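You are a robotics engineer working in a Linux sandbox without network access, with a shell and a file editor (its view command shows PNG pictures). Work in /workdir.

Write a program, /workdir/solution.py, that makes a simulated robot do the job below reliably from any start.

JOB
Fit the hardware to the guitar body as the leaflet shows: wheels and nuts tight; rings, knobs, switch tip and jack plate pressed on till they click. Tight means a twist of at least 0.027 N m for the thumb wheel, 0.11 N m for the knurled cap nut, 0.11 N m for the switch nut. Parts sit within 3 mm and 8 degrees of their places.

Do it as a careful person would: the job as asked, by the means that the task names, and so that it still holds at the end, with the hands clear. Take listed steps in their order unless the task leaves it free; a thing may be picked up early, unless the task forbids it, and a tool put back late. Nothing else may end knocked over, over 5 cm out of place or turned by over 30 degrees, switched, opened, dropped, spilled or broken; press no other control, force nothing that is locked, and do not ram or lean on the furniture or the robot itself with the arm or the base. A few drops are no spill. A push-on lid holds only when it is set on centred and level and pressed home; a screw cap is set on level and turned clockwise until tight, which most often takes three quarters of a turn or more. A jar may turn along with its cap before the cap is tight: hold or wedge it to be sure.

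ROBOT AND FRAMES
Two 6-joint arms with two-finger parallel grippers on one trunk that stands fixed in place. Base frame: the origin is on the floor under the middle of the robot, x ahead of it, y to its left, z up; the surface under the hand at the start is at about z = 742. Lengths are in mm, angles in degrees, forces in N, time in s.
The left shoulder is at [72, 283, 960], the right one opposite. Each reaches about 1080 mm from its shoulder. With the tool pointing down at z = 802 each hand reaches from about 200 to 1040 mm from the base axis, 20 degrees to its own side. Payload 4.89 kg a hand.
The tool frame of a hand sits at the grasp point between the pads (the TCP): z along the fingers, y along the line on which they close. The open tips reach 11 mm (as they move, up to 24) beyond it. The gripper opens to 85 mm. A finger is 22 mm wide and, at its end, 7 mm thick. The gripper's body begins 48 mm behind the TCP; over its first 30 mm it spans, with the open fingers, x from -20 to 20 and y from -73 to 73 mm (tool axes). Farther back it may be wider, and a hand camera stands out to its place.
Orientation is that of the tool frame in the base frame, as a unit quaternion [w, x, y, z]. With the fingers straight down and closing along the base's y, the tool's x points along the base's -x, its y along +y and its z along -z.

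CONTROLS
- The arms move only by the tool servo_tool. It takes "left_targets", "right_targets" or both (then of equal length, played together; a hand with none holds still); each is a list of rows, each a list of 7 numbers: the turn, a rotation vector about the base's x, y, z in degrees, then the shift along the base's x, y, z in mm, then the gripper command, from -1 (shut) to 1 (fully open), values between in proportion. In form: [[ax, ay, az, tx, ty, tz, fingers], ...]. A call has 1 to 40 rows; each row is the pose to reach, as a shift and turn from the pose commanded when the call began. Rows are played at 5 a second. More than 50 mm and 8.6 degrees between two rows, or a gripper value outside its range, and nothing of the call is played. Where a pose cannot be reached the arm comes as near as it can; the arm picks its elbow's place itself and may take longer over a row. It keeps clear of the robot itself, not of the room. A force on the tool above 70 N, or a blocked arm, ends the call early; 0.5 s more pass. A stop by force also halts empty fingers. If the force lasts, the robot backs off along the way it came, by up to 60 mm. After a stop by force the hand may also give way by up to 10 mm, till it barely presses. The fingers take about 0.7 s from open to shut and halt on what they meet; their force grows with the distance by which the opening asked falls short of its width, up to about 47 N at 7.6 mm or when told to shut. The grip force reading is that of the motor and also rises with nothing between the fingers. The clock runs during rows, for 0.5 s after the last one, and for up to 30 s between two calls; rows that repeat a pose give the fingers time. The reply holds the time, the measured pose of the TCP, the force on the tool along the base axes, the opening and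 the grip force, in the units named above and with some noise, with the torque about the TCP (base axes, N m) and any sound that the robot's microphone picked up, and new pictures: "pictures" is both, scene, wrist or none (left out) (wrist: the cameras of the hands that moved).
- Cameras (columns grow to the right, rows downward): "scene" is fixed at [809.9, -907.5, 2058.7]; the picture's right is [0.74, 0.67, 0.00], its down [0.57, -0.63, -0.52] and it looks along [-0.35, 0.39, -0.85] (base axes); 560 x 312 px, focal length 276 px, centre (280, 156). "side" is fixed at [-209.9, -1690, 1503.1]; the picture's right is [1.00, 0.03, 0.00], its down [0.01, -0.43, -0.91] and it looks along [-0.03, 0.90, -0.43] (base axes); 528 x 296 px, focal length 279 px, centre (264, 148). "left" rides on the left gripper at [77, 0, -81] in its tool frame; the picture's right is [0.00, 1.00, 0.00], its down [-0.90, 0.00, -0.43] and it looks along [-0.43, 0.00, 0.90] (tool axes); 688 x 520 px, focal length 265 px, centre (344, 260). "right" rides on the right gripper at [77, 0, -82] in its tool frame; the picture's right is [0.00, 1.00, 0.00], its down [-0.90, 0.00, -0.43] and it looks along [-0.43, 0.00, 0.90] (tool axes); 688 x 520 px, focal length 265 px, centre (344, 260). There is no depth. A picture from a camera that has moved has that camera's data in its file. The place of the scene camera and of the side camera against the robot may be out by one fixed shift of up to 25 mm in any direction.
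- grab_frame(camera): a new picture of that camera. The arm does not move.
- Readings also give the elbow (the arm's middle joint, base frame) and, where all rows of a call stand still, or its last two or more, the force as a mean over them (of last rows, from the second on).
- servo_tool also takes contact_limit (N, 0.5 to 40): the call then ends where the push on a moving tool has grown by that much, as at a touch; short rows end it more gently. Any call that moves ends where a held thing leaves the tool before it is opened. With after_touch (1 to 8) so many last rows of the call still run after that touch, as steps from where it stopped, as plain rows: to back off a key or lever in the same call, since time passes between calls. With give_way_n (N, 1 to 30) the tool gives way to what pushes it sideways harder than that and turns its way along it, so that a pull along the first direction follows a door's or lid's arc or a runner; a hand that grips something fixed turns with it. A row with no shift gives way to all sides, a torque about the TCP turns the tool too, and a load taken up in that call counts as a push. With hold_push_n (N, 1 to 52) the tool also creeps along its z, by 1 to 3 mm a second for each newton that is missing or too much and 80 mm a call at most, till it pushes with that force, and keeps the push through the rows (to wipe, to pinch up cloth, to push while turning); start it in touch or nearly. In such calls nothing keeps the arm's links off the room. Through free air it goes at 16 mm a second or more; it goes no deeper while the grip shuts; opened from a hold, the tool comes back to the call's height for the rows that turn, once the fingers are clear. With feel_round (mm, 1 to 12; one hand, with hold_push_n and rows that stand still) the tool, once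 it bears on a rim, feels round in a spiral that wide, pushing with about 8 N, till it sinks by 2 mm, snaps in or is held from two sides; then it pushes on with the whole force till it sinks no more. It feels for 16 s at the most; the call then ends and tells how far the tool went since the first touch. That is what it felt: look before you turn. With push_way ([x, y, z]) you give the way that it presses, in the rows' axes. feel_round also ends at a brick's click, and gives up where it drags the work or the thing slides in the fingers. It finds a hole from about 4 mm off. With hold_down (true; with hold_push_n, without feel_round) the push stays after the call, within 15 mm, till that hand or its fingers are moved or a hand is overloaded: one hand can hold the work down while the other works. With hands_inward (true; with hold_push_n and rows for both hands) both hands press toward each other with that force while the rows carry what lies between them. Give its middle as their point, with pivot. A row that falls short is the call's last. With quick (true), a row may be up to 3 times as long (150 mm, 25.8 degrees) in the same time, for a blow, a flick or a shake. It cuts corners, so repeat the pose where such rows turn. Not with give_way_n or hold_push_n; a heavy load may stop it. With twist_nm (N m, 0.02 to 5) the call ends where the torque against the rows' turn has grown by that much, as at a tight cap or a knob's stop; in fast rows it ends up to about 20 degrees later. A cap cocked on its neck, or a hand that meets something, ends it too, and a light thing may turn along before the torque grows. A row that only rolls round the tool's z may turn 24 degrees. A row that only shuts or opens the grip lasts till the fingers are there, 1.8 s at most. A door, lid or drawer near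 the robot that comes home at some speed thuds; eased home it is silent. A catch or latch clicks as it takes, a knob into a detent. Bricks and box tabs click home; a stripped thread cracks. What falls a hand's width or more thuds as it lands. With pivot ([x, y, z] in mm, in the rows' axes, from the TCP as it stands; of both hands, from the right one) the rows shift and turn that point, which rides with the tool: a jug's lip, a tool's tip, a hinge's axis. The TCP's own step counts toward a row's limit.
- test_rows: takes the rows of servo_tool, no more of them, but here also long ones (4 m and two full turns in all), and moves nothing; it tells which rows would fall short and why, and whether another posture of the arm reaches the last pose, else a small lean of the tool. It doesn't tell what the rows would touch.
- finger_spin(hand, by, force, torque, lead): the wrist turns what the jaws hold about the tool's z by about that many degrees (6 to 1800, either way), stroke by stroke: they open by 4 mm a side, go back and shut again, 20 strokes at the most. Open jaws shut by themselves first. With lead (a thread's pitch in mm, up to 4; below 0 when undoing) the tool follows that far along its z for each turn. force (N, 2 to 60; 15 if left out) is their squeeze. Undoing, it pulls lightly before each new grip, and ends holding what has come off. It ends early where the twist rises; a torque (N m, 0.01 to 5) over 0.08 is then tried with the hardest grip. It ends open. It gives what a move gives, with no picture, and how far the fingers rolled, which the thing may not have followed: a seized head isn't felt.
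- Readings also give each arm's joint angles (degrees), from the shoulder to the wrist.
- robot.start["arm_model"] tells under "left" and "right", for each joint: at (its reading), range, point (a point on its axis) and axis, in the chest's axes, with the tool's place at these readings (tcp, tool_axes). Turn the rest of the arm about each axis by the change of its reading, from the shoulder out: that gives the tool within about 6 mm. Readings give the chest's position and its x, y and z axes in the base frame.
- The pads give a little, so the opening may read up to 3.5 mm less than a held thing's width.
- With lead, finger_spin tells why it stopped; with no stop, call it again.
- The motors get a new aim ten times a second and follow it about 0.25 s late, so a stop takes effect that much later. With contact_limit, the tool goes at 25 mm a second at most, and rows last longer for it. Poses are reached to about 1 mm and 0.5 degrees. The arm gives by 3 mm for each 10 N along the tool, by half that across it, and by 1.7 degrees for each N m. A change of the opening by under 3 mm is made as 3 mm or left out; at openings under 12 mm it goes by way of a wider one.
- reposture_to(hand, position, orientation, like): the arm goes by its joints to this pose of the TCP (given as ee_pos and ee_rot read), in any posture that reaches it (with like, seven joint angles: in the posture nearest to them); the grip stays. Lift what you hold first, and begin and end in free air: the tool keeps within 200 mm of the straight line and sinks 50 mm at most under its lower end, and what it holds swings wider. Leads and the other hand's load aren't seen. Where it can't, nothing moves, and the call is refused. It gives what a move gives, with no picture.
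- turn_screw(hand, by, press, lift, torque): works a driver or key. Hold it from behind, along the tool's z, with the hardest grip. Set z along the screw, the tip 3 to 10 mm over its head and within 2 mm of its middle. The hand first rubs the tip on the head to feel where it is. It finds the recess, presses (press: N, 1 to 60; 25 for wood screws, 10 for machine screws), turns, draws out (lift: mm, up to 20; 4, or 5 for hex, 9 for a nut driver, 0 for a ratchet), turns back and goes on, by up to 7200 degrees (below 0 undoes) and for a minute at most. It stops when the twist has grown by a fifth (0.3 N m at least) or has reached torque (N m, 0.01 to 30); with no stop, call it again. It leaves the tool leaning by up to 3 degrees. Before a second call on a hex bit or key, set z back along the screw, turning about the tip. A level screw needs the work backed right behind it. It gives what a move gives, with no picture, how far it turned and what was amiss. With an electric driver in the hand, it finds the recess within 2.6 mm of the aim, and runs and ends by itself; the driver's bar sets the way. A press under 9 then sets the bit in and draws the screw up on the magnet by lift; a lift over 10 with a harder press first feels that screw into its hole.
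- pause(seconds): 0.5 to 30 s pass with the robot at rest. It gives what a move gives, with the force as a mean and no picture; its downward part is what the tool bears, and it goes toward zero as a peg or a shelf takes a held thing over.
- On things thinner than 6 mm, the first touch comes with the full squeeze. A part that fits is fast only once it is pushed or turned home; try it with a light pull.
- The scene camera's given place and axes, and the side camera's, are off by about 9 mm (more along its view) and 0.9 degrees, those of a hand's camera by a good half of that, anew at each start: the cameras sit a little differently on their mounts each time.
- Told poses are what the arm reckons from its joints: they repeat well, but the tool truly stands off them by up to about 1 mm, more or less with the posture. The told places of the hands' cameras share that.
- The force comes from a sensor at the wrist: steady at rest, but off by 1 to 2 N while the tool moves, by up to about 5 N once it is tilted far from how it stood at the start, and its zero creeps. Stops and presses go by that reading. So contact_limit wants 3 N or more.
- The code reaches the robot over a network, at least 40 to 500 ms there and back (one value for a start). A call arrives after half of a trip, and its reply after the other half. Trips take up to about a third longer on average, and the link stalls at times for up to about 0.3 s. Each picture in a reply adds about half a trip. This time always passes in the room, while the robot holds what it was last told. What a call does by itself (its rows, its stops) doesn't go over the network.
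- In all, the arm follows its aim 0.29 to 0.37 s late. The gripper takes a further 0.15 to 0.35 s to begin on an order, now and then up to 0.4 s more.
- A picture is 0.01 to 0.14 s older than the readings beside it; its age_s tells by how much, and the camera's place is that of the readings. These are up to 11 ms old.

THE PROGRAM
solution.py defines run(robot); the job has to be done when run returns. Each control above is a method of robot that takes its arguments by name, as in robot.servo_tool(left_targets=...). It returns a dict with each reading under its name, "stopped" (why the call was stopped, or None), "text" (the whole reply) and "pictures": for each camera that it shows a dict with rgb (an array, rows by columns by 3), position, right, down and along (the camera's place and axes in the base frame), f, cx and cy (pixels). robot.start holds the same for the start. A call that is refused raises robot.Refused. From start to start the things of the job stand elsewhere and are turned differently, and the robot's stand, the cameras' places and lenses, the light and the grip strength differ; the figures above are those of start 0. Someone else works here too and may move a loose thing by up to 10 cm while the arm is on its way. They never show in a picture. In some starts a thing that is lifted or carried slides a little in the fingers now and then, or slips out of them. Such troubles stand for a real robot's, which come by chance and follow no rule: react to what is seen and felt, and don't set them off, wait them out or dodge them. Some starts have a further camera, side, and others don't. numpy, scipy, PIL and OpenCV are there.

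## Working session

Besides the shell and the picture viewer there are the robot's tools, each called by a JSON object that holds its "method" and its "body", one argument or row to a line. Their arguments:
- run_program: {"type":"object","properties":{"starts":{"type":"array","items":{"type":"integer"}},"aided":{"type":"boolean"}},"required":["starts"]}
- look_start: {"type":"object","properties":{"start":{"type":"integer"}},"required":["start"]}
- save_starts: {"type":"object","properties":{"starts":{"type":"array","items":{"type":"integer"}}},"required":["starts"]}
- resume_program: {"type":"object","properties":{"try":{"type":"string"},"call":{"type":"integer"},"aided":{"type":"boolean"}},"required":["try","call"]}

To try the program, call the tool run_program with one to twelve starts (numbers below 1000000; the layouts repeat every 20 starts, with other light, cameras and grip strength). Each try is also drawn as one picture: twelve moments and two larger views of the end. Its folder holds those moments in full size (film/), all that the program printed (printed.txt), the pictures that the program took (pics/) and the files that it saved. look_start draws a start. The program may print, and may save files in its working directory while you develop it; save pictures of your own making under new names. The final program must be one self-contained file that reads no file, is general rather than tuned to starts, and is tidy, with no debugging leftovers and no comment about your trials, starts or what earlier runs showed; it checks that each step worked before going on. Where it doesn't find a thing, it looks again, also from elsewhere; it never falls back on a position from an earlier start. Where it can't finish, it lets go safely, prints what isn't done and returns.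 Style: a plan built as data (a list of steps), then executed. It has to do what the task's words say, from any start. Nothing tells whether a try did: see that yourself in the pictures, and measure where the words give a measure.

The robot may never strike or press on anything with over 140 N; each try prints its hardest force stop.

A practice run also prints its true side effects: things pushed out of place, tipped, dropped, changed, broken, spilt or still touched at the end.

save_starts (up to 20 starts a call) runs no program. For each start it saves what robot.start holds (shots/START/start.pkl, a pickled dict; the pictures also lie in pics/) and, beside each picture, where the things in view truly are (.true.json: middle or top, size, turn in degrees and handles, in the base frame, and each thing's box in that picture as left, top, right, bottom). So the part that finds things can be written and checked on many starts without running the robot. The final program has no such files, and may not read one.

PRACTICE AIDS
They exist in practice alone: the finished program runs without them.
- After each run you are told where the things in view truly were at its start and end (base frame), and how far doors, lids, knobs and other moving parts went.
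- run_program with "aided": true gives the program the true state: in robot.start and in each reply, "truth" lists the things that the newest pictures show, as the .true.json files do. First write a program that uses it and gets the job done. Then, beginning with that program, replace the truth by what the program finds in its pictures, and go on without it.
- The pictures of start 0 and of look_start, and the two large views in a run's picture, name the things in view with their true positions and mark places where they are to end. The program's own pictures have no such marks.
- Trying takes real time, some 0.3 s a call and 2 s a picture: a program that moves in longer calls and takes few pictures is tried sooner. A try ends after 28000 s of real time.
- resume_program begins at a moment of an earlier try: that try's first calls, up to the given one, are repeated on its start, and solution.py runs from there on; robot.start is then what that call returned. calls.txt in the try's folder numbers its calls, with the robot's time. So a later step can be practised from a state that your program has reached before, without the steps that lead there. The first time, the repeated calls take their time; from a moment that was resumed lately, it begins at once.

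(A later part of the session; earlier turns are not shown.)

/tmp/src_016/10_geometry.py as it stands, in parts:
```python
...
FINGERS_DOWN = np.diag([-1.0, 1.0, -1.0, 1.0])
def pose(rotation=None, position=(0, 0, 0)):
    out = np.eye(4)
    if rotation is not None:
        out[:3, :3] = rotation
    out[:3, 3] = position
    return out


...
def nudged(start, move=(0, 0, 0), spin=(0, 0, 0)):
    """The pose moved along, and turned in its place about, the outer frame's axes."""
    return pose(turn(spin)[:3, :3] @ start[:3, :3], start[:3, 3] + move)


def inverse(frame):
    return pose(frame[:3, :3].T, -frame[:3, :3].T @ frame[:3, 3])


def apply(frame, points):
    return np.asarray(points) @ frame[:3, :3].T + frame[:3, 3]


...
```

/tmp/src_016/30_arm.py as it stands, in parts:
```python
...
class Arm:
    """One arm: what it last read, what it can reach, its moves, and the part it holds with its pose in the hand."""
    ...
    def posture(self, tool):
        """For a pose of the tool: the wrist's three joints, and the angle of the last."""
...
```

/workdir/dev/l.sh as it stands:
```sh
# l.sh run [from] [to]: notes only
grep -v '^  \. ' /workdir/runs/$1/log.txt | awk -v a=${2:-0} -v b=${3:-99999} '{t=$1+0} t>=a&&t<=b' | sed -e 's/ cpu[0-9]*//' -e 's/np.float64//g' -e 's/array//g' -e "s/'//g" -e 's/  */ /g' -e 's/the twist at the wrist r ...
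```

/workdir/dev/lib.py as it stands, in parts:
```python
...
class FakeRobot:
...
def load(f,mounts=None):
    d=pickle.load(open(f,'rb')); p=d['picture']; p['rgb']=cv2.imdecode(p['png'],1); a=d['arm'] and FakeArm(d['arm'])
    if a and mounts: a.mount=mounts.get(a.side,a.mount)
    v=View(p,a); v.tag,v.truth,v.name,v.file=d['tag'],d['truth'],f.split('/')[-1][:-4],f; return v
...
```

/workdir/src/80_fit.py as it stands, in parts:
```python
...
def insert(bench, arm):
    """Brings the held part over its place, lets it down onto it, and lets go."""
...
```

{"method": "run_program", "body": {
  "starts": [402,405,408,416,418],
  "aided": true
}}

```text
start 402: the program ran to its end; ended at 745 s after 343 calls; force stops 0; side effects: none; picture: runs/017_start402/film.png
truly, at the start (base frame, mm): white pickup middle [586.0, 306.0, 761.0], turned -83.0 degrees; black pickup middle [474.0, 185.0, 748.0], turned 4.0 degrees; wide silver pickup middle [760.0, 182.0, 761.0], turned 66.0 degrees; guitar bridge middle [598.0, 202.0, 760.0], turned 1.0 degrees; tailpiece middle [550.0, 202.0, 761.0], turned 1.0 degrees; switch washer middle [553.0, -437.0, 756.0], turned -89.0 degrees; narrow pickup ring middle [783.0, 263.0, 757.0], turned 1.0 degrees; narrow pickup ring middle [728.0, 262.0, 757.0], turned 1.0 degrees; wide pickup ring middle [664.0, 261.0, 757.0], turned 1.0 degrees; thumb wheel middle [551.0, -316.0, 757.0], turned -89.0 degrees; knurled cap nut middle [611.0, -316.0, 762.0], turned -89.0 degrees; thumb wheel middle [552.0, -377.0, 757.0], turned -89.0 degrees; knurled cap nut middle [612.0, -376.0, 762.0], turned -89.0 degrees; black knob middle [671.0, -315.0, 763.0], turned -89.0 degrees; black knob middle [672.0, -375.0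, 763.0], turned -89.0 degrees; cream knob middle [731.0, -314.0, 763.0], turned -89.0 degrees
truly, at the end (base frame, mm): white pickup middle [586.0, 306.0, 761.0], turned -83.0 degrees; black pickup middle [474.0, 185.0, 748.0], turned 4.0 degrees; wide silver pickup middle [760.0, 182.0, 761.0], turned 66.0 degrees; guitar bridge middle [594.0, 205.0, 760.0], turned 3.0 degrees; tailpiece middle [659.0, 156.0, 755.0], turned 136.0 degrees; switch washer middle [782.0, -456.0, 749.0], turned -91.0 degrees; narrow pickup ring middle [783.0, 263.0, 757.0], turned 1.0 degrees; narrow pickup ring middle [728.0, 262.0, 757.0], turned 1.0 degrees; wide pickup ring middle [664.0, 261.0, 757.0], turned 1.0 degrees; black knob middle [672.0, -375.0, 763.0], turned -89.0 degrees; cream knob middle [732.0, -374.0, 763.0], turned -89.0 degrees; switch nut middle [613.0, -436.0, 758.0], turned -89.0 degrees; switch tip middle [673.0, -435.0, 763.0], turned -89.0 degrees; jack plate middle [611.0, -498.0, 744.0], turned -135.0 degrees; folded red t-shirt middle [423.0, 544.0, 765.0], turned -88.0 degrees; folded red t-shirt middle [440.0, 550.0, 745.0], turned -91.0 degrees
0 troubles; ok

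start 405: the program ran to its end; ended at 599 s after 278 calls; force stops 0; side effects: none; picture: runs/017_start405/film.png
truly, at the start (base frame, mm): white pickup middle [771.0, -426.0, 762.0], turned -156.0 degrees; black pickup middle [654.0, -345.0, 767.0], turned 102.0 degrees; wide silver pickup middle [543.0, -138.0, 760.0], turned -30.0 degrees; guitar bridge middle [608.0, -246.0, 766.0], turned -38.0 degrees; tailpiece middle [570.0, -216.0, 767.0], turned -38.0 degrees; switch washer middle [167.0, -720.0, 762.0], turned -128.0 degrees; narrow pickup ring middle [793.0, -315.0, 763.0], turned -38.0 degrees; narrow pickup ring middle [748.0, -281.0, 763.0], turned -38.0 degrees; wide pickup ring middle [698.0, -241.0, 763.0], turned -38.0 degrees; thumb wheel middle [242.0, -624.0, 763.0], turned -128.0 degrees; knurled cap nut middle [290.0, -662.0, 768.0], turned -128.0 degrees; thumb wheel middle [204.0, -672.0, 763.0], turned -128.0 degrees; knurled cap nut middle [252.0, -709.0, 768.0], turned -128.0 degrees; black knob middle [338.0, -699.0, 768.0], turned -128.0 degrees; black knob middle [300.0, -747.0, 768.0], turned -128.0 degrees; cream knob middle [385.0, -736.0, 768.0], turned -128.0 degrees
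truly, at the end (base frame, mm): white pickup middle [771.0, -426.0, 762.0], turned -156.0 degrees; black pickup middle [654.0, -345.0, 767.0], turned 102.0 degrees; wide silver pickup middle [543.0, -138.0, 760.0], turned -30.0 degrees; guitar bridge middle [636.0, -143.0, 760.0], turned 52.0 degrees; tailpiece middle [552.0, -240.0, 766.0], turned -35.0 degrees; switch washer middle [301.0, -608.0, 755.0], turned -131.0 degrees; narrow pickup ring middle [793.0, -315.0, 763.0], turned -38.0 degrees; narrow pickup ring middle [748.0, -281.0, 763.0], turned -38.0 degrees; wide pickup ring middle [698.0, -241.0, 763.0], turned -38.0 degrees; thumb wheel middle [242.0, -624.0, 763.0], turned -128.0 degrees; knurled cap nut middle [290.0, -662.0, 768.0], turned -128.0 degrees; knurled cap nut middle [252.0, -709.0, 768.0], turned -128.0 degrees; black knob middle [338.0, -699.0, 768.0], turned -128.0 degrees; black knob middle [300.0, -747.0, 768.0], turned -128.0 degrees; cream knob middle [386.0, -736.0, 768.0], turned -128.0 degrees; cream knob middle [348.0, -784.0, 768.0], turned -128.0 degrees
0 troubles; ok

start 408: the program ran to its end; ended at 912 s after 413 calls; force stops 1, the hardest at 70 N; side effects: none; picture: runs/017_start408/film.png
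truly, at the start (base frame, mm): white pickup middle [821.0, 235.0, 758.0], turned 105.0 degrees; black pickup middle [890.0, 326.0, 745.0], turned 107.0 degrees; wide silver pickup middle [709.0, 209.0, 758.0], turned 3.0 degrees; guitar bridge middle [639.0, 250.0, 757.0], turned 3.0 degrees; tailpiece middle [590.0, 247.0, 758.0], turned 3.0 degrees; switch washer middle [619.0, -398.0, 752.0], turned -87.0 degrees; narrow pickup ring middle [824.0, 319.0, 754.0], turned 3.0 degrees; narrow pickup ring middle [768.0, 316.0, 754.0], turned 3.0 degrees; wide pickup ring middle [703.0, 313.0, 754.0], turned 3.0 degrees; thumb wheel middle [612.0, -277.0, 754.0], turned -87.0 degrees; knurled cap nut middle [673.0, -273.0, 759.0], turned -87.0 degrees; thumb wheel middle [616.0, -337.0, 754.0], turned -87.0 degrees; knurled cap nut middle [676.0, -334.0, 759.0], turned -87.0 degrees; black knob middle [734.0, -270.0, 759.0], turned -87.0 degrees; black knob middle [737.0, -331.0, 759.0], turned -87.0 degrees; cream knob middle [795.0, -267.0, 759.0], turned -87.0 degrees
truly, at the end (base frame, mm): white pickup middle [821.0, 235.0, 758.0], turned 105.0 degrees; black pickup middle [890.0, 326.0, 745.0], turned 107.0 degrees; wide silver pickup middle [696.0, 208.0, 758.0], turned 3.0 degrees; guitar bridge middle [650.0, 244.0, 753.0], turned 25.0 degrees; tailpiece middle [646.0, -221.0, 751.0], turned 93.0 degrees; switch washer middle [573.0, 316.0, 746.0], turned -88.0 degrees; narrow pickup ring middle [824.0, 319.0, 754.0], turned 3.0 degrees; narrow pickup ring middle [768.0, 316.0, 754.0], turned 3.0 degrees; wide pickup ring middle [703.0, 313.0, 754.0], turned 3.0 degrees; thumb wheel middle [612.0, -277.0, 754.0], turned -87.0 degrees; knurled cap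 nut middle [673.0, -273.0, 759.0], turned -87.0 degrees; thumb wheel middle [616.0, -337.0, 754.0], turned -87.0 degrees; knurled cap nut middle [676.0, -334.0, 759.0], turned -87.0 degrees; black knob middle [734.0, -270.0, 759.0], turned -87.0 degrees; black knob middle [737.0, -331.0, 759.0], turned -87.0 degrees; switch nut middle [680.0, -395.0, 754.0], turned -87.0 degrees
1 troubles; ok

start 416: the program ran to its end; ended at 667 s after 311 calls; force stops 1, the hardest at 70 N; side effects: none; picture: runs/017_start416/film.png
truly, at the start (base frame, mm): white pickup middle [926.0, 251.0, 754.0], turned -165.0 degrees; black pickup middle [822.0, 250.0, 768.0], turned -89.0 degrees; wide silver pickup middle [720.0, 229.0, 768.0], turned 6.0 degrees; guitar bridge middle [645.0, 268.0, 767.0], turned 6.0 degrees; tailpiece middle [595.0, 262.0, 768.0], turned 6.0 degrees; switch washer middle [660.0, -405.0, 762.0], turned -84.0 degrees; narrow pickup ring middle [833.0, 349.0, 764.0], turned 6.0 degrees; narrow pickup ring middle [775.0, 343.0, 764.0], turned 6.0 degrees; wide pickup ring middle [708.0, 336.0, 764.0], turned 6.0 degrees; thumb wheel middle [646.0, -279.0, 764.0], turned -84.0 degrees; knurled cap nut middle [709.0, -272.0, 769.0], turned -84.0 degrees; thumb wheel middle [653.0, -342.0, 764.0], turned -84.0 degrees; knurled cap nut middle [716.0, -335.0, 769.0], turned -84.0 degrees; black knob middle [772.0, -266.0, 769.0], turned -84.0 degrees; black knob middle [779.0, -328.0, 769.0], turned -84.0 degrees; cream knob middle [835.0, -259.0, 769.0], turned -84.0 degrees
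truly, at the end (base frame, mm): black pickup middle [822.0, 250.0, 768.0], turned -89.0 degrees; wide silver pickup middle [720.0, 229.0, 768.0], turned 6.0 degrees; guitar bridge middle [659.0, -213.0, 760.0], turned 51.0 degrees; tailpiece middle [598.0, 248.0, 768.0], turned 7.0 degrees; switch washer middle [896.0, -346.0, 755.0], turned -70.0 degrees; narrow pickup ring middle [775.0, 343.0, 764.0], turned 6.0 degrees; wide pickup ring middle [708.0, 336.0, 764.0], turned 6.0 degrees; black knob middle [772.0, -266.0, 769.0], turned -84.0 degrees; black knob middle [779.0, -328.0, 769.0], turned -84.0 degrees; cream knob middle [835.0, -259.0, 769.0], turned -84.0 degrees; cream knob middle [841.0, -322.0, 769.0], turned -84.0 degrees; switch tip middle [785.0, -391.0, 769.0], turned -84.0 degrees; jack plate middle [695.0, -441.0, 764.0], turned 105.0 degrees; folded red t-shirt middle [443.0, 578.0, 770.0], turned -82.0 degrees; folded red t-shirt middle [460.0, 585.0, 750.0], turned -85.0 degrees; body hardware leaflet middle [998.0, -5.0, 921.0], turned -85.0 degrees
0 troubles; ok

start 418: the program ran to its end; ended at 785 s after 343 calls; force stops 0; side effects: none; picture: runs/017_start418/film.png
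truly, at the start (base frame, mm): white pickup middle [764.0, 268.0, 760.0], turned 0.0 degrees; black pickup middle [708.0, 268.0, 760.0], turned 0.0 degrees; wide silver pickup middle [838.0, 323.0, 747.0], turned -90.0 degrees; guitar bridge middle [577.0, 314.0, 759.0], turned 0.0 degrees; tailpiece middle [528.0, 314.0, 759.0], turned 0.0 degrees; switch washer middle [519.0, -329.0, 754.0], turned -90.0 degrees; narrow pickup ring middle [764.0, 372.0, 756.0], turned 0.0 degrees; narrow pickup ring middle [708.0, 372.0, 756.0], turned 0.0 degrees; wide pickup ring middle [644.0, 372.0, 756.0], turned 0.0 degrees; thumb wheel middle [519.0, -208.0, 756.0], turned -90.0 degrees; knurled cap nut middle [580.0, -208.0, 760.0], turned -90.0 degrees; thumb wheel middle [519.0, -269.0, 756.0], turned -90.0 degrees; knurled cap nut middle [580.0, -269.0, 760.0], turned -90.0 degrees; black knob middle [641.0, -209.0, 761.0], turned -90.0 degrees; black knob middle [640.0, -269.0, 761.0], turned -90.0 degrees; cream knob middle [701.0, -209.0, 761.0], turned -90.0 degrees
truly, at the end (base frame, mm): white pickup middle [764.0, 268.0, 760.0], turned 0.0 degrees; black pickup middle [708.0, 268.0, 760.0], turned 0.0 degrees; wide silver pickup middle [838.0, 323.0, 747.0], turned -90.0 degrees; guitar bridge middle [555.0, 333.0, 752.0], turned 178.0 degrees; tailpiece middle [644.0, 257.0, 753.0], turned 1.0 degrees; switch washer middle [746.0, -323.0, 748.0], turned -102.0 degrees; narrow pickup ring middle [764.0, 372.0, 756.0], turned 0.0 degrees; narrow pickup ring middle [708.0, 372.0, 756.0], turned 0.0 degrees; wide pickup ring middle [644.0, 372.0, 756.0], turned 0.0 degrees; black knob middle [640.0, -269.0, 761.0], turned -90.0 degrees; cream knob middle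 [701.0, -209.0, 761.0], turned -90.0 degrees; cream knob middle [701.0, -270.0, 761.0], turned -90.0 degrees; switch nut middle [579.0, -330.0, 756.0], turned -90.0 degrees; switch tip middle [640.0, -330.0, 761.0], turned -90.0 degrees; jack plate middle [776.0, -273.0, 756.0], turned 59.0 degrees; folded red t-shirt middle [408.0, 656.0, 763.0], turned -89.0 degrees
0 troubles; ok
```

```bash
cd /workdir; grep -h TRIAL runs/017*/log.txt | cut -d' ' -f4- | sort | cut -c1-120
```

```text
(0, -1.5, 0, 0) z0 -0.368 f 0.9 3.4 w 31.305 30.4 30.4 up [0.] v112
(0, -1.5, 0, 0) z0 -0.487 f 0.0 4.6 w 31.204 29.7 29.7 up [-0.] v058
(0, -1.5, 0, 0) z0 0.166 f 1.0 0.9 w 31.07 29.6 29.6 up [-0.] v112
(0, -1.5, 0, 0) z0 0.224 f 0.5 3.8 w 31.506 29.9 29.9 up [-0.] v111
(0, -1.5, 0, 0) z0 0.353 f 0.8 1.5 w 32.182 31.2 31.2 up [-0.] v083
(0, -1.5, 0, 6) z0 -0.276 f 0.6 4.9 w 31.494 27.3 29.9 up [-0.] v116
(0, -1.5, 0, 6) z0 -0.288 f 1.0 6.4 w 31.139 31.2 30.8 up [-1.] v083
(0, -1.5, 0, 6) z0 0.032 f 0.8 6.6 w 31.019 30.0 30.0 up [0.] v065
(0, -1.5, 0, 6) z0 0.053 f -0.1 3.9 w 32.467 30.4 30.4 up [-0.] v093
(0, -1.5, 0, 6) z0 0.166 f 0.2 3.9 w 31.049 29.6 29.2 up [-0.] v107
(0, -1.5, 1.5, 0) z0 -0.067 f 3.6 7.0 w 31.301 29.6 29.6 up [0.] v085
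(0, -1.5, 1.5, 0) z0 -0.287 f 3.4 10.0 w 31.261 28.8 28.8 up [-1.] v073
(0, -1.5, 1.5, 0) z0 0.024 f 2.9 3.9 w 31.435 29.9 29.9 up [-0.] v101
(0, -1.5, 1.5, 0) z0 0.066 f 2.1 7.6 w 30.726 28.5 28.5 up [-1.] v102
(0, -1.5, 1.5, 0) z0 0.553 f 4.4 6.9 w 32.361 29.2 31.9 up [-0.] v068
(0, -1.5, 4, 0) z0 -0.076 f 10.6 13.8 w 31.502 28.1 29.3 up [-0.] v091
(0, -1.5, 4, 0) z0 -0.134 f 7.9 11.5 w 30.889 29.2 28.9 up [-0.] v097
(0, -1.5, 4, 0) z0 -0.368 f 9.4 11.2 w 31.136 30.0 29.6 up [0.] v080
(0, -1.5, 4, 0) z0 -0.388 f 13.4 3.9 w 30.857 29.3 29.3 up [-0.] v053
(0, -1.5, 4, 0) z0 0.353 f 7.7 9.6 w 32.332 30.4 30.0 up [-0.] v088
(0, -3.5, 0.7, 0) z0 -0.187 f 2.7 -0.3 w 31.35 28.4 28.4 up [-0.] v078
(0, -3.5, 0.7, 0) z0 -0.368 f 2.9 6.5 w 31.064 28.0 27.6 up [0.] v107
(0, -3.5, 0.7, 0) z0 0.224 f 3.0 7.3 w 31.313 27.5 27.5 up [-0.] v126
(0, -3.5, 0.7, 0) z0 0.266 f 2.8 5.5 w 30.848 27.3 27.3 up [-1.] v068
(0, -3.5, 0.7, 0) z0 0.353 f 2.8 5.9 w 32.393 29.5 29.5 up [-0.] v078
(0, -40, 0, 6) z0 -0.176 f 0.4 -0.3 w 31.488 0.0 0.0 up [-0.] v096
(0, -40, 0, 6) z0 -0.268 f 0.9 5.4 w 30.711 0.0 0.0 up [-0.] v070
(0, -40, 0, 6) z0 -0.288 f 0.5 6.1 w 31.158 0.0 0.0 up [-0.] v063
(0, -40, 0, 6) z0 0.353 f 1.0 6.1 w 32.614 0.0 0.0 up [-0.] v073
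(0, -40, 0, 6) z0 0.366 f 0.1 4.3 w 31.056 0.0 0.0 up [-0.] v092
(30, -1.5, 0, 0) Trouble('the right hand has no way there')
(30, -1.5, 0, 0) z0 -0.168 f 1.2 2.1 w 31.371 30.4 30.4 up [-0.] v121
(30, -1.5, 0, 0) z0 -0.259 f 1.3 1.6 w 30.787 29.6 29.2 up [0.] v075
(30, -1.5, 0, 0) z0 -0.379 f 1.3 1.8 w 31.361 29.9 29.9 up [19.] v068
(30, -1.5, 0, 0) z0 0.074 f -1.5 -1.5 w 31.006 29.6 29.6 up [-1.] v087
(30, -40, 1, 0) Trouble('the right hand has no way there')
(30, -40, 1, 0) z0 -0.168 f 4.3 9.6 w 31.288 0.0 0.0 up [-0.] v106
(30, -40, 1, 0) z0 -0.259 f 3.9 1.8 w 30.822 0.0 0.0 up [0.] v090
(30, -40, 1, 0) z0 -0.379 f 5.0 9.5 w 31.14 0.0 0.0 up [-0.] v088
(30, -40, 1, 0) z0 0.074 f -0.3 3.6 w 30.658 0.0 0.0 up [-0.] v073
Trouble('the bridge is not where it was')
Trouble('the bridge is not where it was')
Trouble('the left hand has no way there')
Trouble('the left hand has no way there')
Trouble('the left hand was stopped on its way: stopped in row 11 (left hand): the arm was blocked (forearm on something 
Trouble('the right hand was stopped on its way: stopped in row 21 (right hand): the arm was blocked; the commanded pose 
Trouble('the tailpiece slipped out of the hand')
Trouble('there is no free spot for the tailpiece')
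TypeError("'NoneType' object is not subscriptable")
bridge False 5
bridge lies 161.8
```

```bash
cd /workdir; for r in 402 405 408 416 418; do echo == $r; sh dev/l.sh 017_start$r 150 600 150 | grep -v -e leads -e others -e washer -e 'TRIAL (' -e pickup -e jack -e STEP| sed -e 's/\[v[^]]*\]//' -e 's/d \[[^]]*\]//' | head -20; done; grep -h -B1 blocked runs/017*/log.txt | grep '^  \.' | cut -c1-330
```

```text
== 402
273s inspect tailpiece  0.64  lean 0.0 (tailpiece, ([-0.5, 0.5, 1. ]), 0)
280s took tailpiece 16.8 16.651 1.322 True [ 0.14 -0.09 0.15] bite 5.18 lean 0 off 0
324s examine tailpiece  0.65  lean 0.0 (tailpiece, ([ 0.2, -0.4, 1.3]), 0)
333s inspect tailpiece  0.68  lean 0.0 (tailpiece, ([-0.1, -0.7, 1.8]), 0)
340s took tailpiece 16.4 16.651 0.99 True [ 0.14 -0.17 0.14] bite 5.18 lean 0 off 0
346s TRIAL Trouble(the left hand was stopped on its way: stopped in row 11 (left hand): the arm was blocked (forearm on something outside); the comman
368s inspect bridge  0.23  lean 0.0 (guitar bridge, ([-4.1, 1.8, 1.5]), 0)
368s TRIAL Trouble(the bridge is not where it was)
530s examine bridge  0.30  lean 139.3 (cream knob, ([-98.2, -11.9, 18.2]), 0)
== 405
216s inspect tailpiece  0.64  lean 0.0 (tailpiece, ([-0.4, -0.1, 0.9]), 0)
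224s took tailpiece 16.7 16.809 0.738 True [-0.26 0.08 -0.42] bite 5.229 lean 0 off 0
229s TRIAL Trouble(the tailpiece slipped out of the hand)
240s inspect bridge  0.73  lean 0.0 (guitar bridge, ([-0.4, -0.2, -0.6]), 0)
248s took bridge 11.2 11.206 0.796 True [-0.24 -0.52 0.07] bite 6.537 lean 0 off 0
256s TRIAL Trouble(the right hand was stopped on its way: stopped in row 21 (right hand): the arm was blocked; the commanded pose is now the measured 
599s end rss 244 views 91 calls 278
== 408
191s inspect tailpiece  0.67  lean 0.0 (tailpiece, ([-0.4, 0. , 0.7]), 0)
198s took tailpiece 16.8 16.88 1.377 True [-0.2 -0.29 0.45] bite 5.251 lean 0 off 0
200s TRIAL Trouble(the left hand has no way there)
231s inspect bridge  0.68  lean 0.0 (guitar bridge, ([ 0. , 0.1, -0.5]), 0)
238s took bridge 11.3 11.253 1.388 True [-0.17 -0.13 0.13] bite 6.564 lean 0 off 0
282s examine bridge  0.55  lean 141.9 (guitar bridge, ([-0.1, 0.6, 0.5]), 137)
293s inspect bridge  0.50  lean 161.8 (guitar bridge, ([0.4, 1. , 2.6]), 137)
293s TRIAL bridge lies 161.8
304s inspect bridge  0.56  lean 140.4 (guitar bridge, ([-0.5, 0.8, -0.1]), 137)
304s TROUBLE no hand can get at the bridge
313s inspect bridge  0.49  lean 162.1 (guitar bridge, ([0.5, 1. , 2.4]), 137)
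323s took bridge 13.3 11.253 141.098 False [-0.2 -0.36 0.2 ] bite 5.049 lean 6 off 7
392s examine bridge  0.55  lean 143.2 (guitar bridge, ([0.4, 0.2, 1.1]), 137)
406s inspect bridge  0.48  lean 145.8 (guitar bridge, ([ 0.5, -0.2, 0.5]), 137)
417s took bridge 11.6 11.253 126.859 False [-0.05 -0.17 -0.02] bite 4.786 lean 34 off 7
470s examine bridge  0.53  lean 141.9 (guitar bridge, ([0. , 0.7, 0.5]), 137)
481s inspect bridge  0.48  lean 146.0 (guitar bridge, ([0. , 0.7, 1. ]), 137)
492s took bridge 11.6 11.253 126.583 False [ 0.39 0.45 -0.29] bite 4.627 lean 34 off 7
558s examine bridge  0.52  lean 143.6 (guitar bridge, ([0.8, 0.3, 0.9]), 137)
573s inspect bridge  0.54  lean 143.5 (guitar bridge, ([0.5, 0.6, 0.6]), 137)
== 416
192s inspect tailpiece  0.67  lean 0.0 (tailpiece, ([-0.1, 0.1, 1.1]), 0)
199s took tailpiece 17.6 17.504 1.353 True [ 0.06 -0.33 0.55] bite 5.446 lean 0 off 0
199s TRIAL Trouble(there is no free spot for the tailpiece)
212s inspect bridge  0.71  lean 0.0 (guitar bridge, ([0.2, 0.5, 0.1]), 0)
219s took bridge 11.5 11.669 1.366 True [0.32 0.51 0.24] bite 6.807 lean 0 off 0
263s examine tailpiece  0.66  lean 0.0 (tailpiece, ([ 0.3, -0.2, 1.2]), 0)
281s examine bridge  0.76  lean 0.0 (guitar bridge, ([0.4, 0.6, 0.2]), 0)
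288s inspect bridge  0.74  lean 0.0 (guitar bridge, ([0.1, 0.6, 0.6]), 0)
296s took bridge 11.5 11.669 0.014 True [ 0.14 -0.19 -0.06] bite 6.807 lean 0 off 0
337s examine bridge  0.68  lean 0.0 (guitar bridge, ([0.6, 0. , 0. ]), 0)
344s inspect bridge  0.69  lean 0.0 (guitar bridge, ([ 0.6, -0.1, -0.1]), 0)
352s took bridge 11.5 11.669 3.509 True [-0.16 0.63 -0.47] bite 6.807 lean 0 off 7
355s TRIAL Trouble(the left hand has no way there)
== 418
203s inspect tailpiece  0.52  lean 0.0 (tailpiece, ([-0.4, -1. , 0.5]), 0)
211s took tailpiece 16.8 16.771 1.435 True [ 0.36 -0.06 0.49] bite 5.218 lean 0 off 0
265s examine tailpiece  0.56  lean 0.0 (tailpiece, ([ 0.1, -0.7, 0.5]), 0)
274s inspect tailpiece  0.65  lean 0.0 (tailpiece, ([-0.1, -0.9, 0.7]), 0)
282s took tailpiece 16.8 16.771 0.786 True [-0.53 0.03 0.48] bite 5.218 lean 0 off 0
335s examine tailpiece  0.58  lean 0.0 (tailpiece, ([ 0.4, -0.7, 0.7]), 0)
344s inspect tailpiece  0.66  lean 0.0 (tailpiece, ([ 0.2, -0.8, 1. ]), 0)
352s took tailpiece 16.8 16.771 7.788 True [ 0.07 0.04 -0.27] bite 5.218 lean 0 off 14
364s TRIAL TypeError("NoneType object is not subscriptable")
372s inspect bridge  -0.06  lean 0.0 (guitar bridge, ([-22.8, 19.7, -7.2]), 90)
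372s TRIAL Trouble(the bridge is not where it was)
  . 342.8 l [666.9 150.  787.3] [ 0.1  0.1 47. ] F [-0.6  0.1 -1.3] M [-0.01 -0.07  0.01] w 16.4 51.7 hardest press of base, trunk or arm so far: 54 N
  . 345.6 l [646.8 168.9 799. ] [-56.9 -24.1  41.5] F [ 0.4  0.9 -1.1] M [-0.09 -0.03 -0.12] w 16.4 52.0 the left forearm leant on something, up to 36 N hardest press of base, trunk or arm so far: 54 N stopped in row 11 (left hand): the arm was blocked (forearm on something outside); the commanded pose is now the measured one
  . 250.9 r [ 608.1 -245.5  801.1] [ 0.  -0.1 52. ] F [-0.1  0.2 -1. ] M [-0.03 -0.01  0.  ] w 11.2 43.9 
  . 255.8 r [ 621.9 -165.4  807. ] [ 56.6 -20.2 -33.5] F [2.1 0.  0.4] M [-0.08  0.14  0.15] w 11.2 45.7 the right forearm leant on something, up to 24 N stopped in row 21 (right hand): the arm was blocked; the commanded pose is now the measured one
  . 258.3 r [ 622.3 -165.5  821.8] [ 56.5 -20.2 -33.4] F [1.7 0.2 0.7] M [-0.13  0.13  0.09] w 11.2 45.1 the right forearm leant on something, up to 7 N
  . 260.4 r [ 623.5 -160.8  823.8] [ 56.5 -20.2 -33.4] F [ 2.2  0.  -0.3] M [0.   0.11 0.14] w 11.2 44.2 the right forearm leant on something, up to 95 N stopped in row 3 (right hand): the arm was blocked (forearm on something outside); the commanded pose is now the measured one
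  . 264.6 r [ 619.4 -165.2  821.2] [ 56.6 -20.8 -33.2] F [ 1.8  0.3 -0.3] M [-0.02  0.09  0.11] w 11.2 44.7 the right forearm leant on something, up to 79 N hardest press of base, trunk or arm so far: 77 N stopped in row 14 (right hand): the arm was blocked (forearm on something outside); the commanded pose is now the measured o
```

```bash
cd /workdir; grep -c -e leant -e 'hardest press' runs/01[3-7]*/log.txt | grep -v ':0'; grep -h -e leant -e 'hardest press' runs/017_start402/log.txt | head -3 | cut -c1-250; cd dev; cat > /tmp/z.py <<'E'
import sys; sys.path.insert(0,'/workdir/dev')
from lib import *
for run,side,p,r in (('402','left',(646.8,168.9,799),(-56.9,-24.1,41.5)),('405','right',(621.9,-165.4,807),(56.6,-20.2,-33.5))):
    st=pickle.load(open(f'/workdir/runs/017_start{run}/start.pkl','rb')); a=Arm(FakeRobot(st),side)
    body,board,s,*_=pickle.load(open(f'/workdir/runs/017_start{run}/v045.pkl','rb'))['state']
    T=nudged(pose(FINGERS_DOWN[:3,:3],p),spin=r); J,roll=a.posture(T); print(run,'joints base',J.round().tolist(),'board',apply(inverse(board),J).round().tolist(),roll,a.offset,a.wrist,a.hand,a.base,apply(inverse(board),a.base))
print({k:np.round(v).tolist() for k,v in st['arm_model']['right'].items() if k in('point','range','at')})
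E
python3 /tmp/z.py
```

```text
runs/016_start309/log.txt:663
runs/016_start314/log.txt:729
runs/016_start315/log.txt:1
runs/017_start402/log.txt:161
runs/017_start405/log.txt:128
  . 289.5 l [647.3 169.2 793.6] [-56.7 -24.   41.3] F [ 0.5  0.9 -1. ] M [-0.07  0.01 -0.11] w 16.4 52.6 the left forearm leant on something, up to 40 N hardest press of base, trunk or arm so far: 40 N
  . 291.5 l [648.1 168.7 795.5] [-55.9 -23.7  41.3] F [ 4.4 -1.1 13.2] M [ 0.26  0.54 -0.15] w 43.7 0.0 the left forearm leant on something, up to 55 N hardest press of base, trunk or arm so far: 54 N
  . 293.9 l [658.  157.3 793.2] [-0.7 -0.4 46.2] F [-0.4 -0.3 -0.2] M [ 0.02 -0.04  0.02] w 44.5 0.0 hardest press of base, trunk or arm so far: 54 N
402 joints base [[422.0, 444.0, 843.0], [431.0, 311.0, 843.0], [496.0, 315.0, 919.0]] board [[-233.0, 531.0, 95.0], [-226.0, 397.0, 95.0], [-161.0, 401.0, 171.0]] -61.1883979248504 -134.01355999999998 100.01326 242.03549 [ 60.1 420.  960.1] [-595.3   512.21  212.07]
405 joints base [[406.0, -455.0, 864.0], [420.0, -321.0, 864.0], [494.0, -329.0, 931.0]] board [[-92.0, 1.0, 110.0], [-163.0, 114.0, 110.0], [-100.0, 154.0, 177.0]] 49.752934952030124 134.06094000000002 100.05953000000001 242.09028000000004 [  60.  -419.9  960.1] [-385.74 -185.08  206.01]
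{'at': [-88.0, 4.0, 0.0, 105.0, 109.0, 90.0, -88.0], 'range': [[-170.0, 170.0], [-95.0, 112.0], [0.0, 0.0], [2.0, 164.0], [-66.0, 273.0], [-170.0, 170.0], [-175.0, 175.0]], 'point': [[60.0, -420.0, 0.0], [198.0, -416.0, 0.0], [198.0, -416.0, 0.0], [68.0, -450.0, 424.0], [78.0, -821.0, 296.0], [205.0, -817.0, 296.0], [208.0, -917.0, 196.0]]}
```

View /workdir/runs/017_start405/film.png

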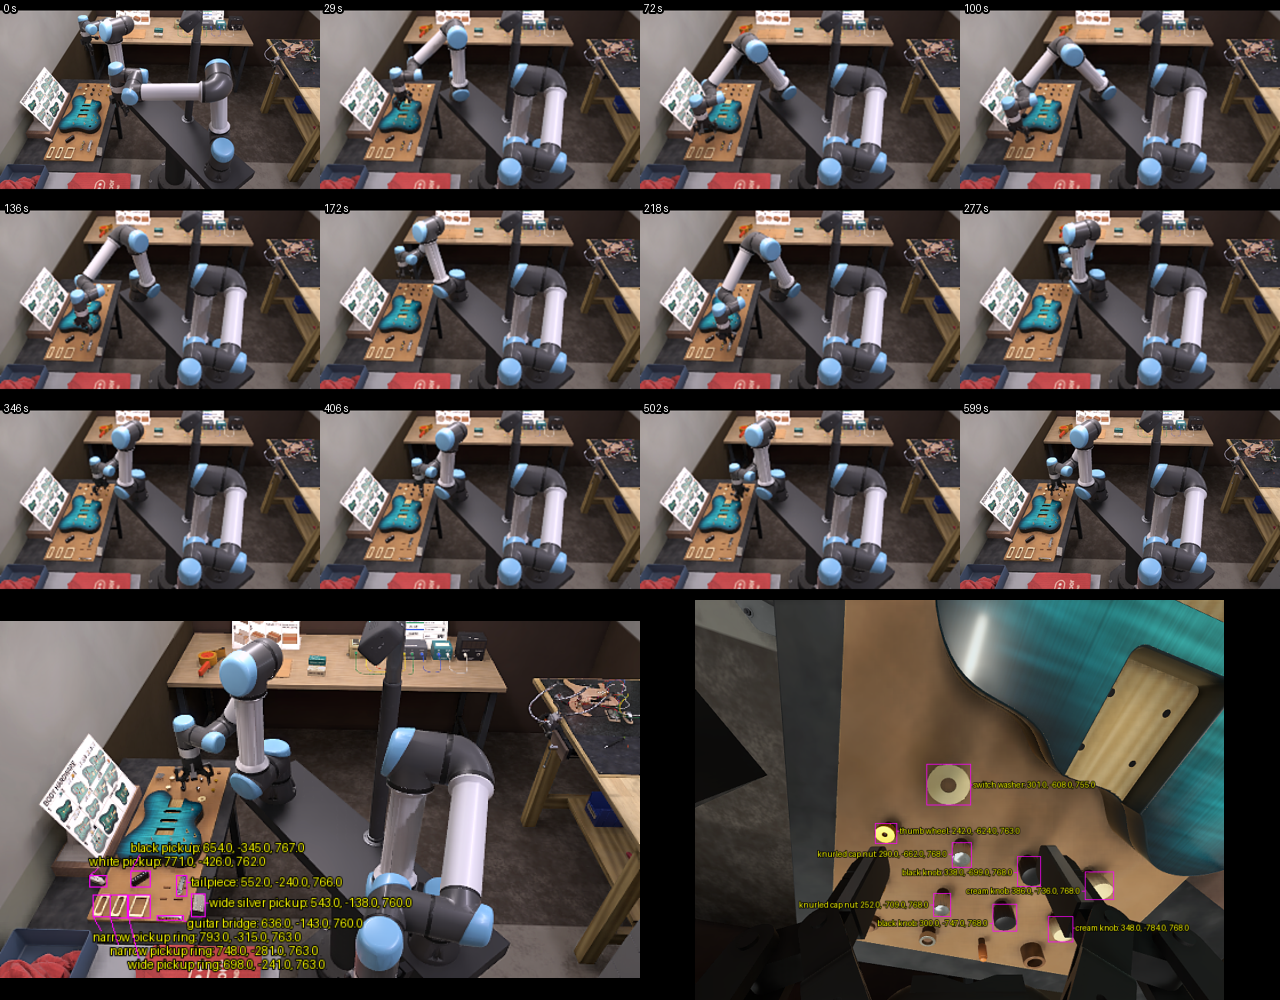

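```bash
cd /workdir && wc -l src/*.py && ls dev runs | head -80
```

```text
  207 src/10_geometry.py
  123 src/20_catalogue.py
  156 src/30_arm.py
  163 src/40_view.py
   35 src/45_calibrate.py
  157 src/50_search.py
   56 src/55_relief.py
  143 src/60_bench.py
  159 src/65_locate.py
  179 src/70_grasp.py
  278 src/80_fit.py
   59 src/90_plan.py
 1715 total
dev:
ba0.py
base0.py
base1.py
build.sh
c1.py
cases.pkl
drops.py
e1.py
e2.py
e3.py
e4.py
e5.py
e6.py
e7.py
e8.py
e9.py
ed.py
geo0.py
h1.py
hook.py
l.sh
lib.py
m.sh
m0.npy
me1.py
me2.py
meas.py
mk.py
mont.py
o0.py
o1.py
s.py
st.py
t1.py
t10.py
t11.py
t12.py
t13.py
t14.py
t15.py
t16.py
t17.py
t2.py
t3.py
t4.py
t5.py
t6.py
t7.py
t8.py
t9.py
tab.py
tr.py
v.py
w.py
x1.py

runs:
002_start0
003_start0
005_start0
006_start0
007_start0
008_start0
008_start1
008_start2
009_start20
009_start40
009_start60
010_start0
011_start3
011_start5
012_start100
012_start101
012_start102
012_start103
012_start104
012_start105
012_start106
012_start107
```

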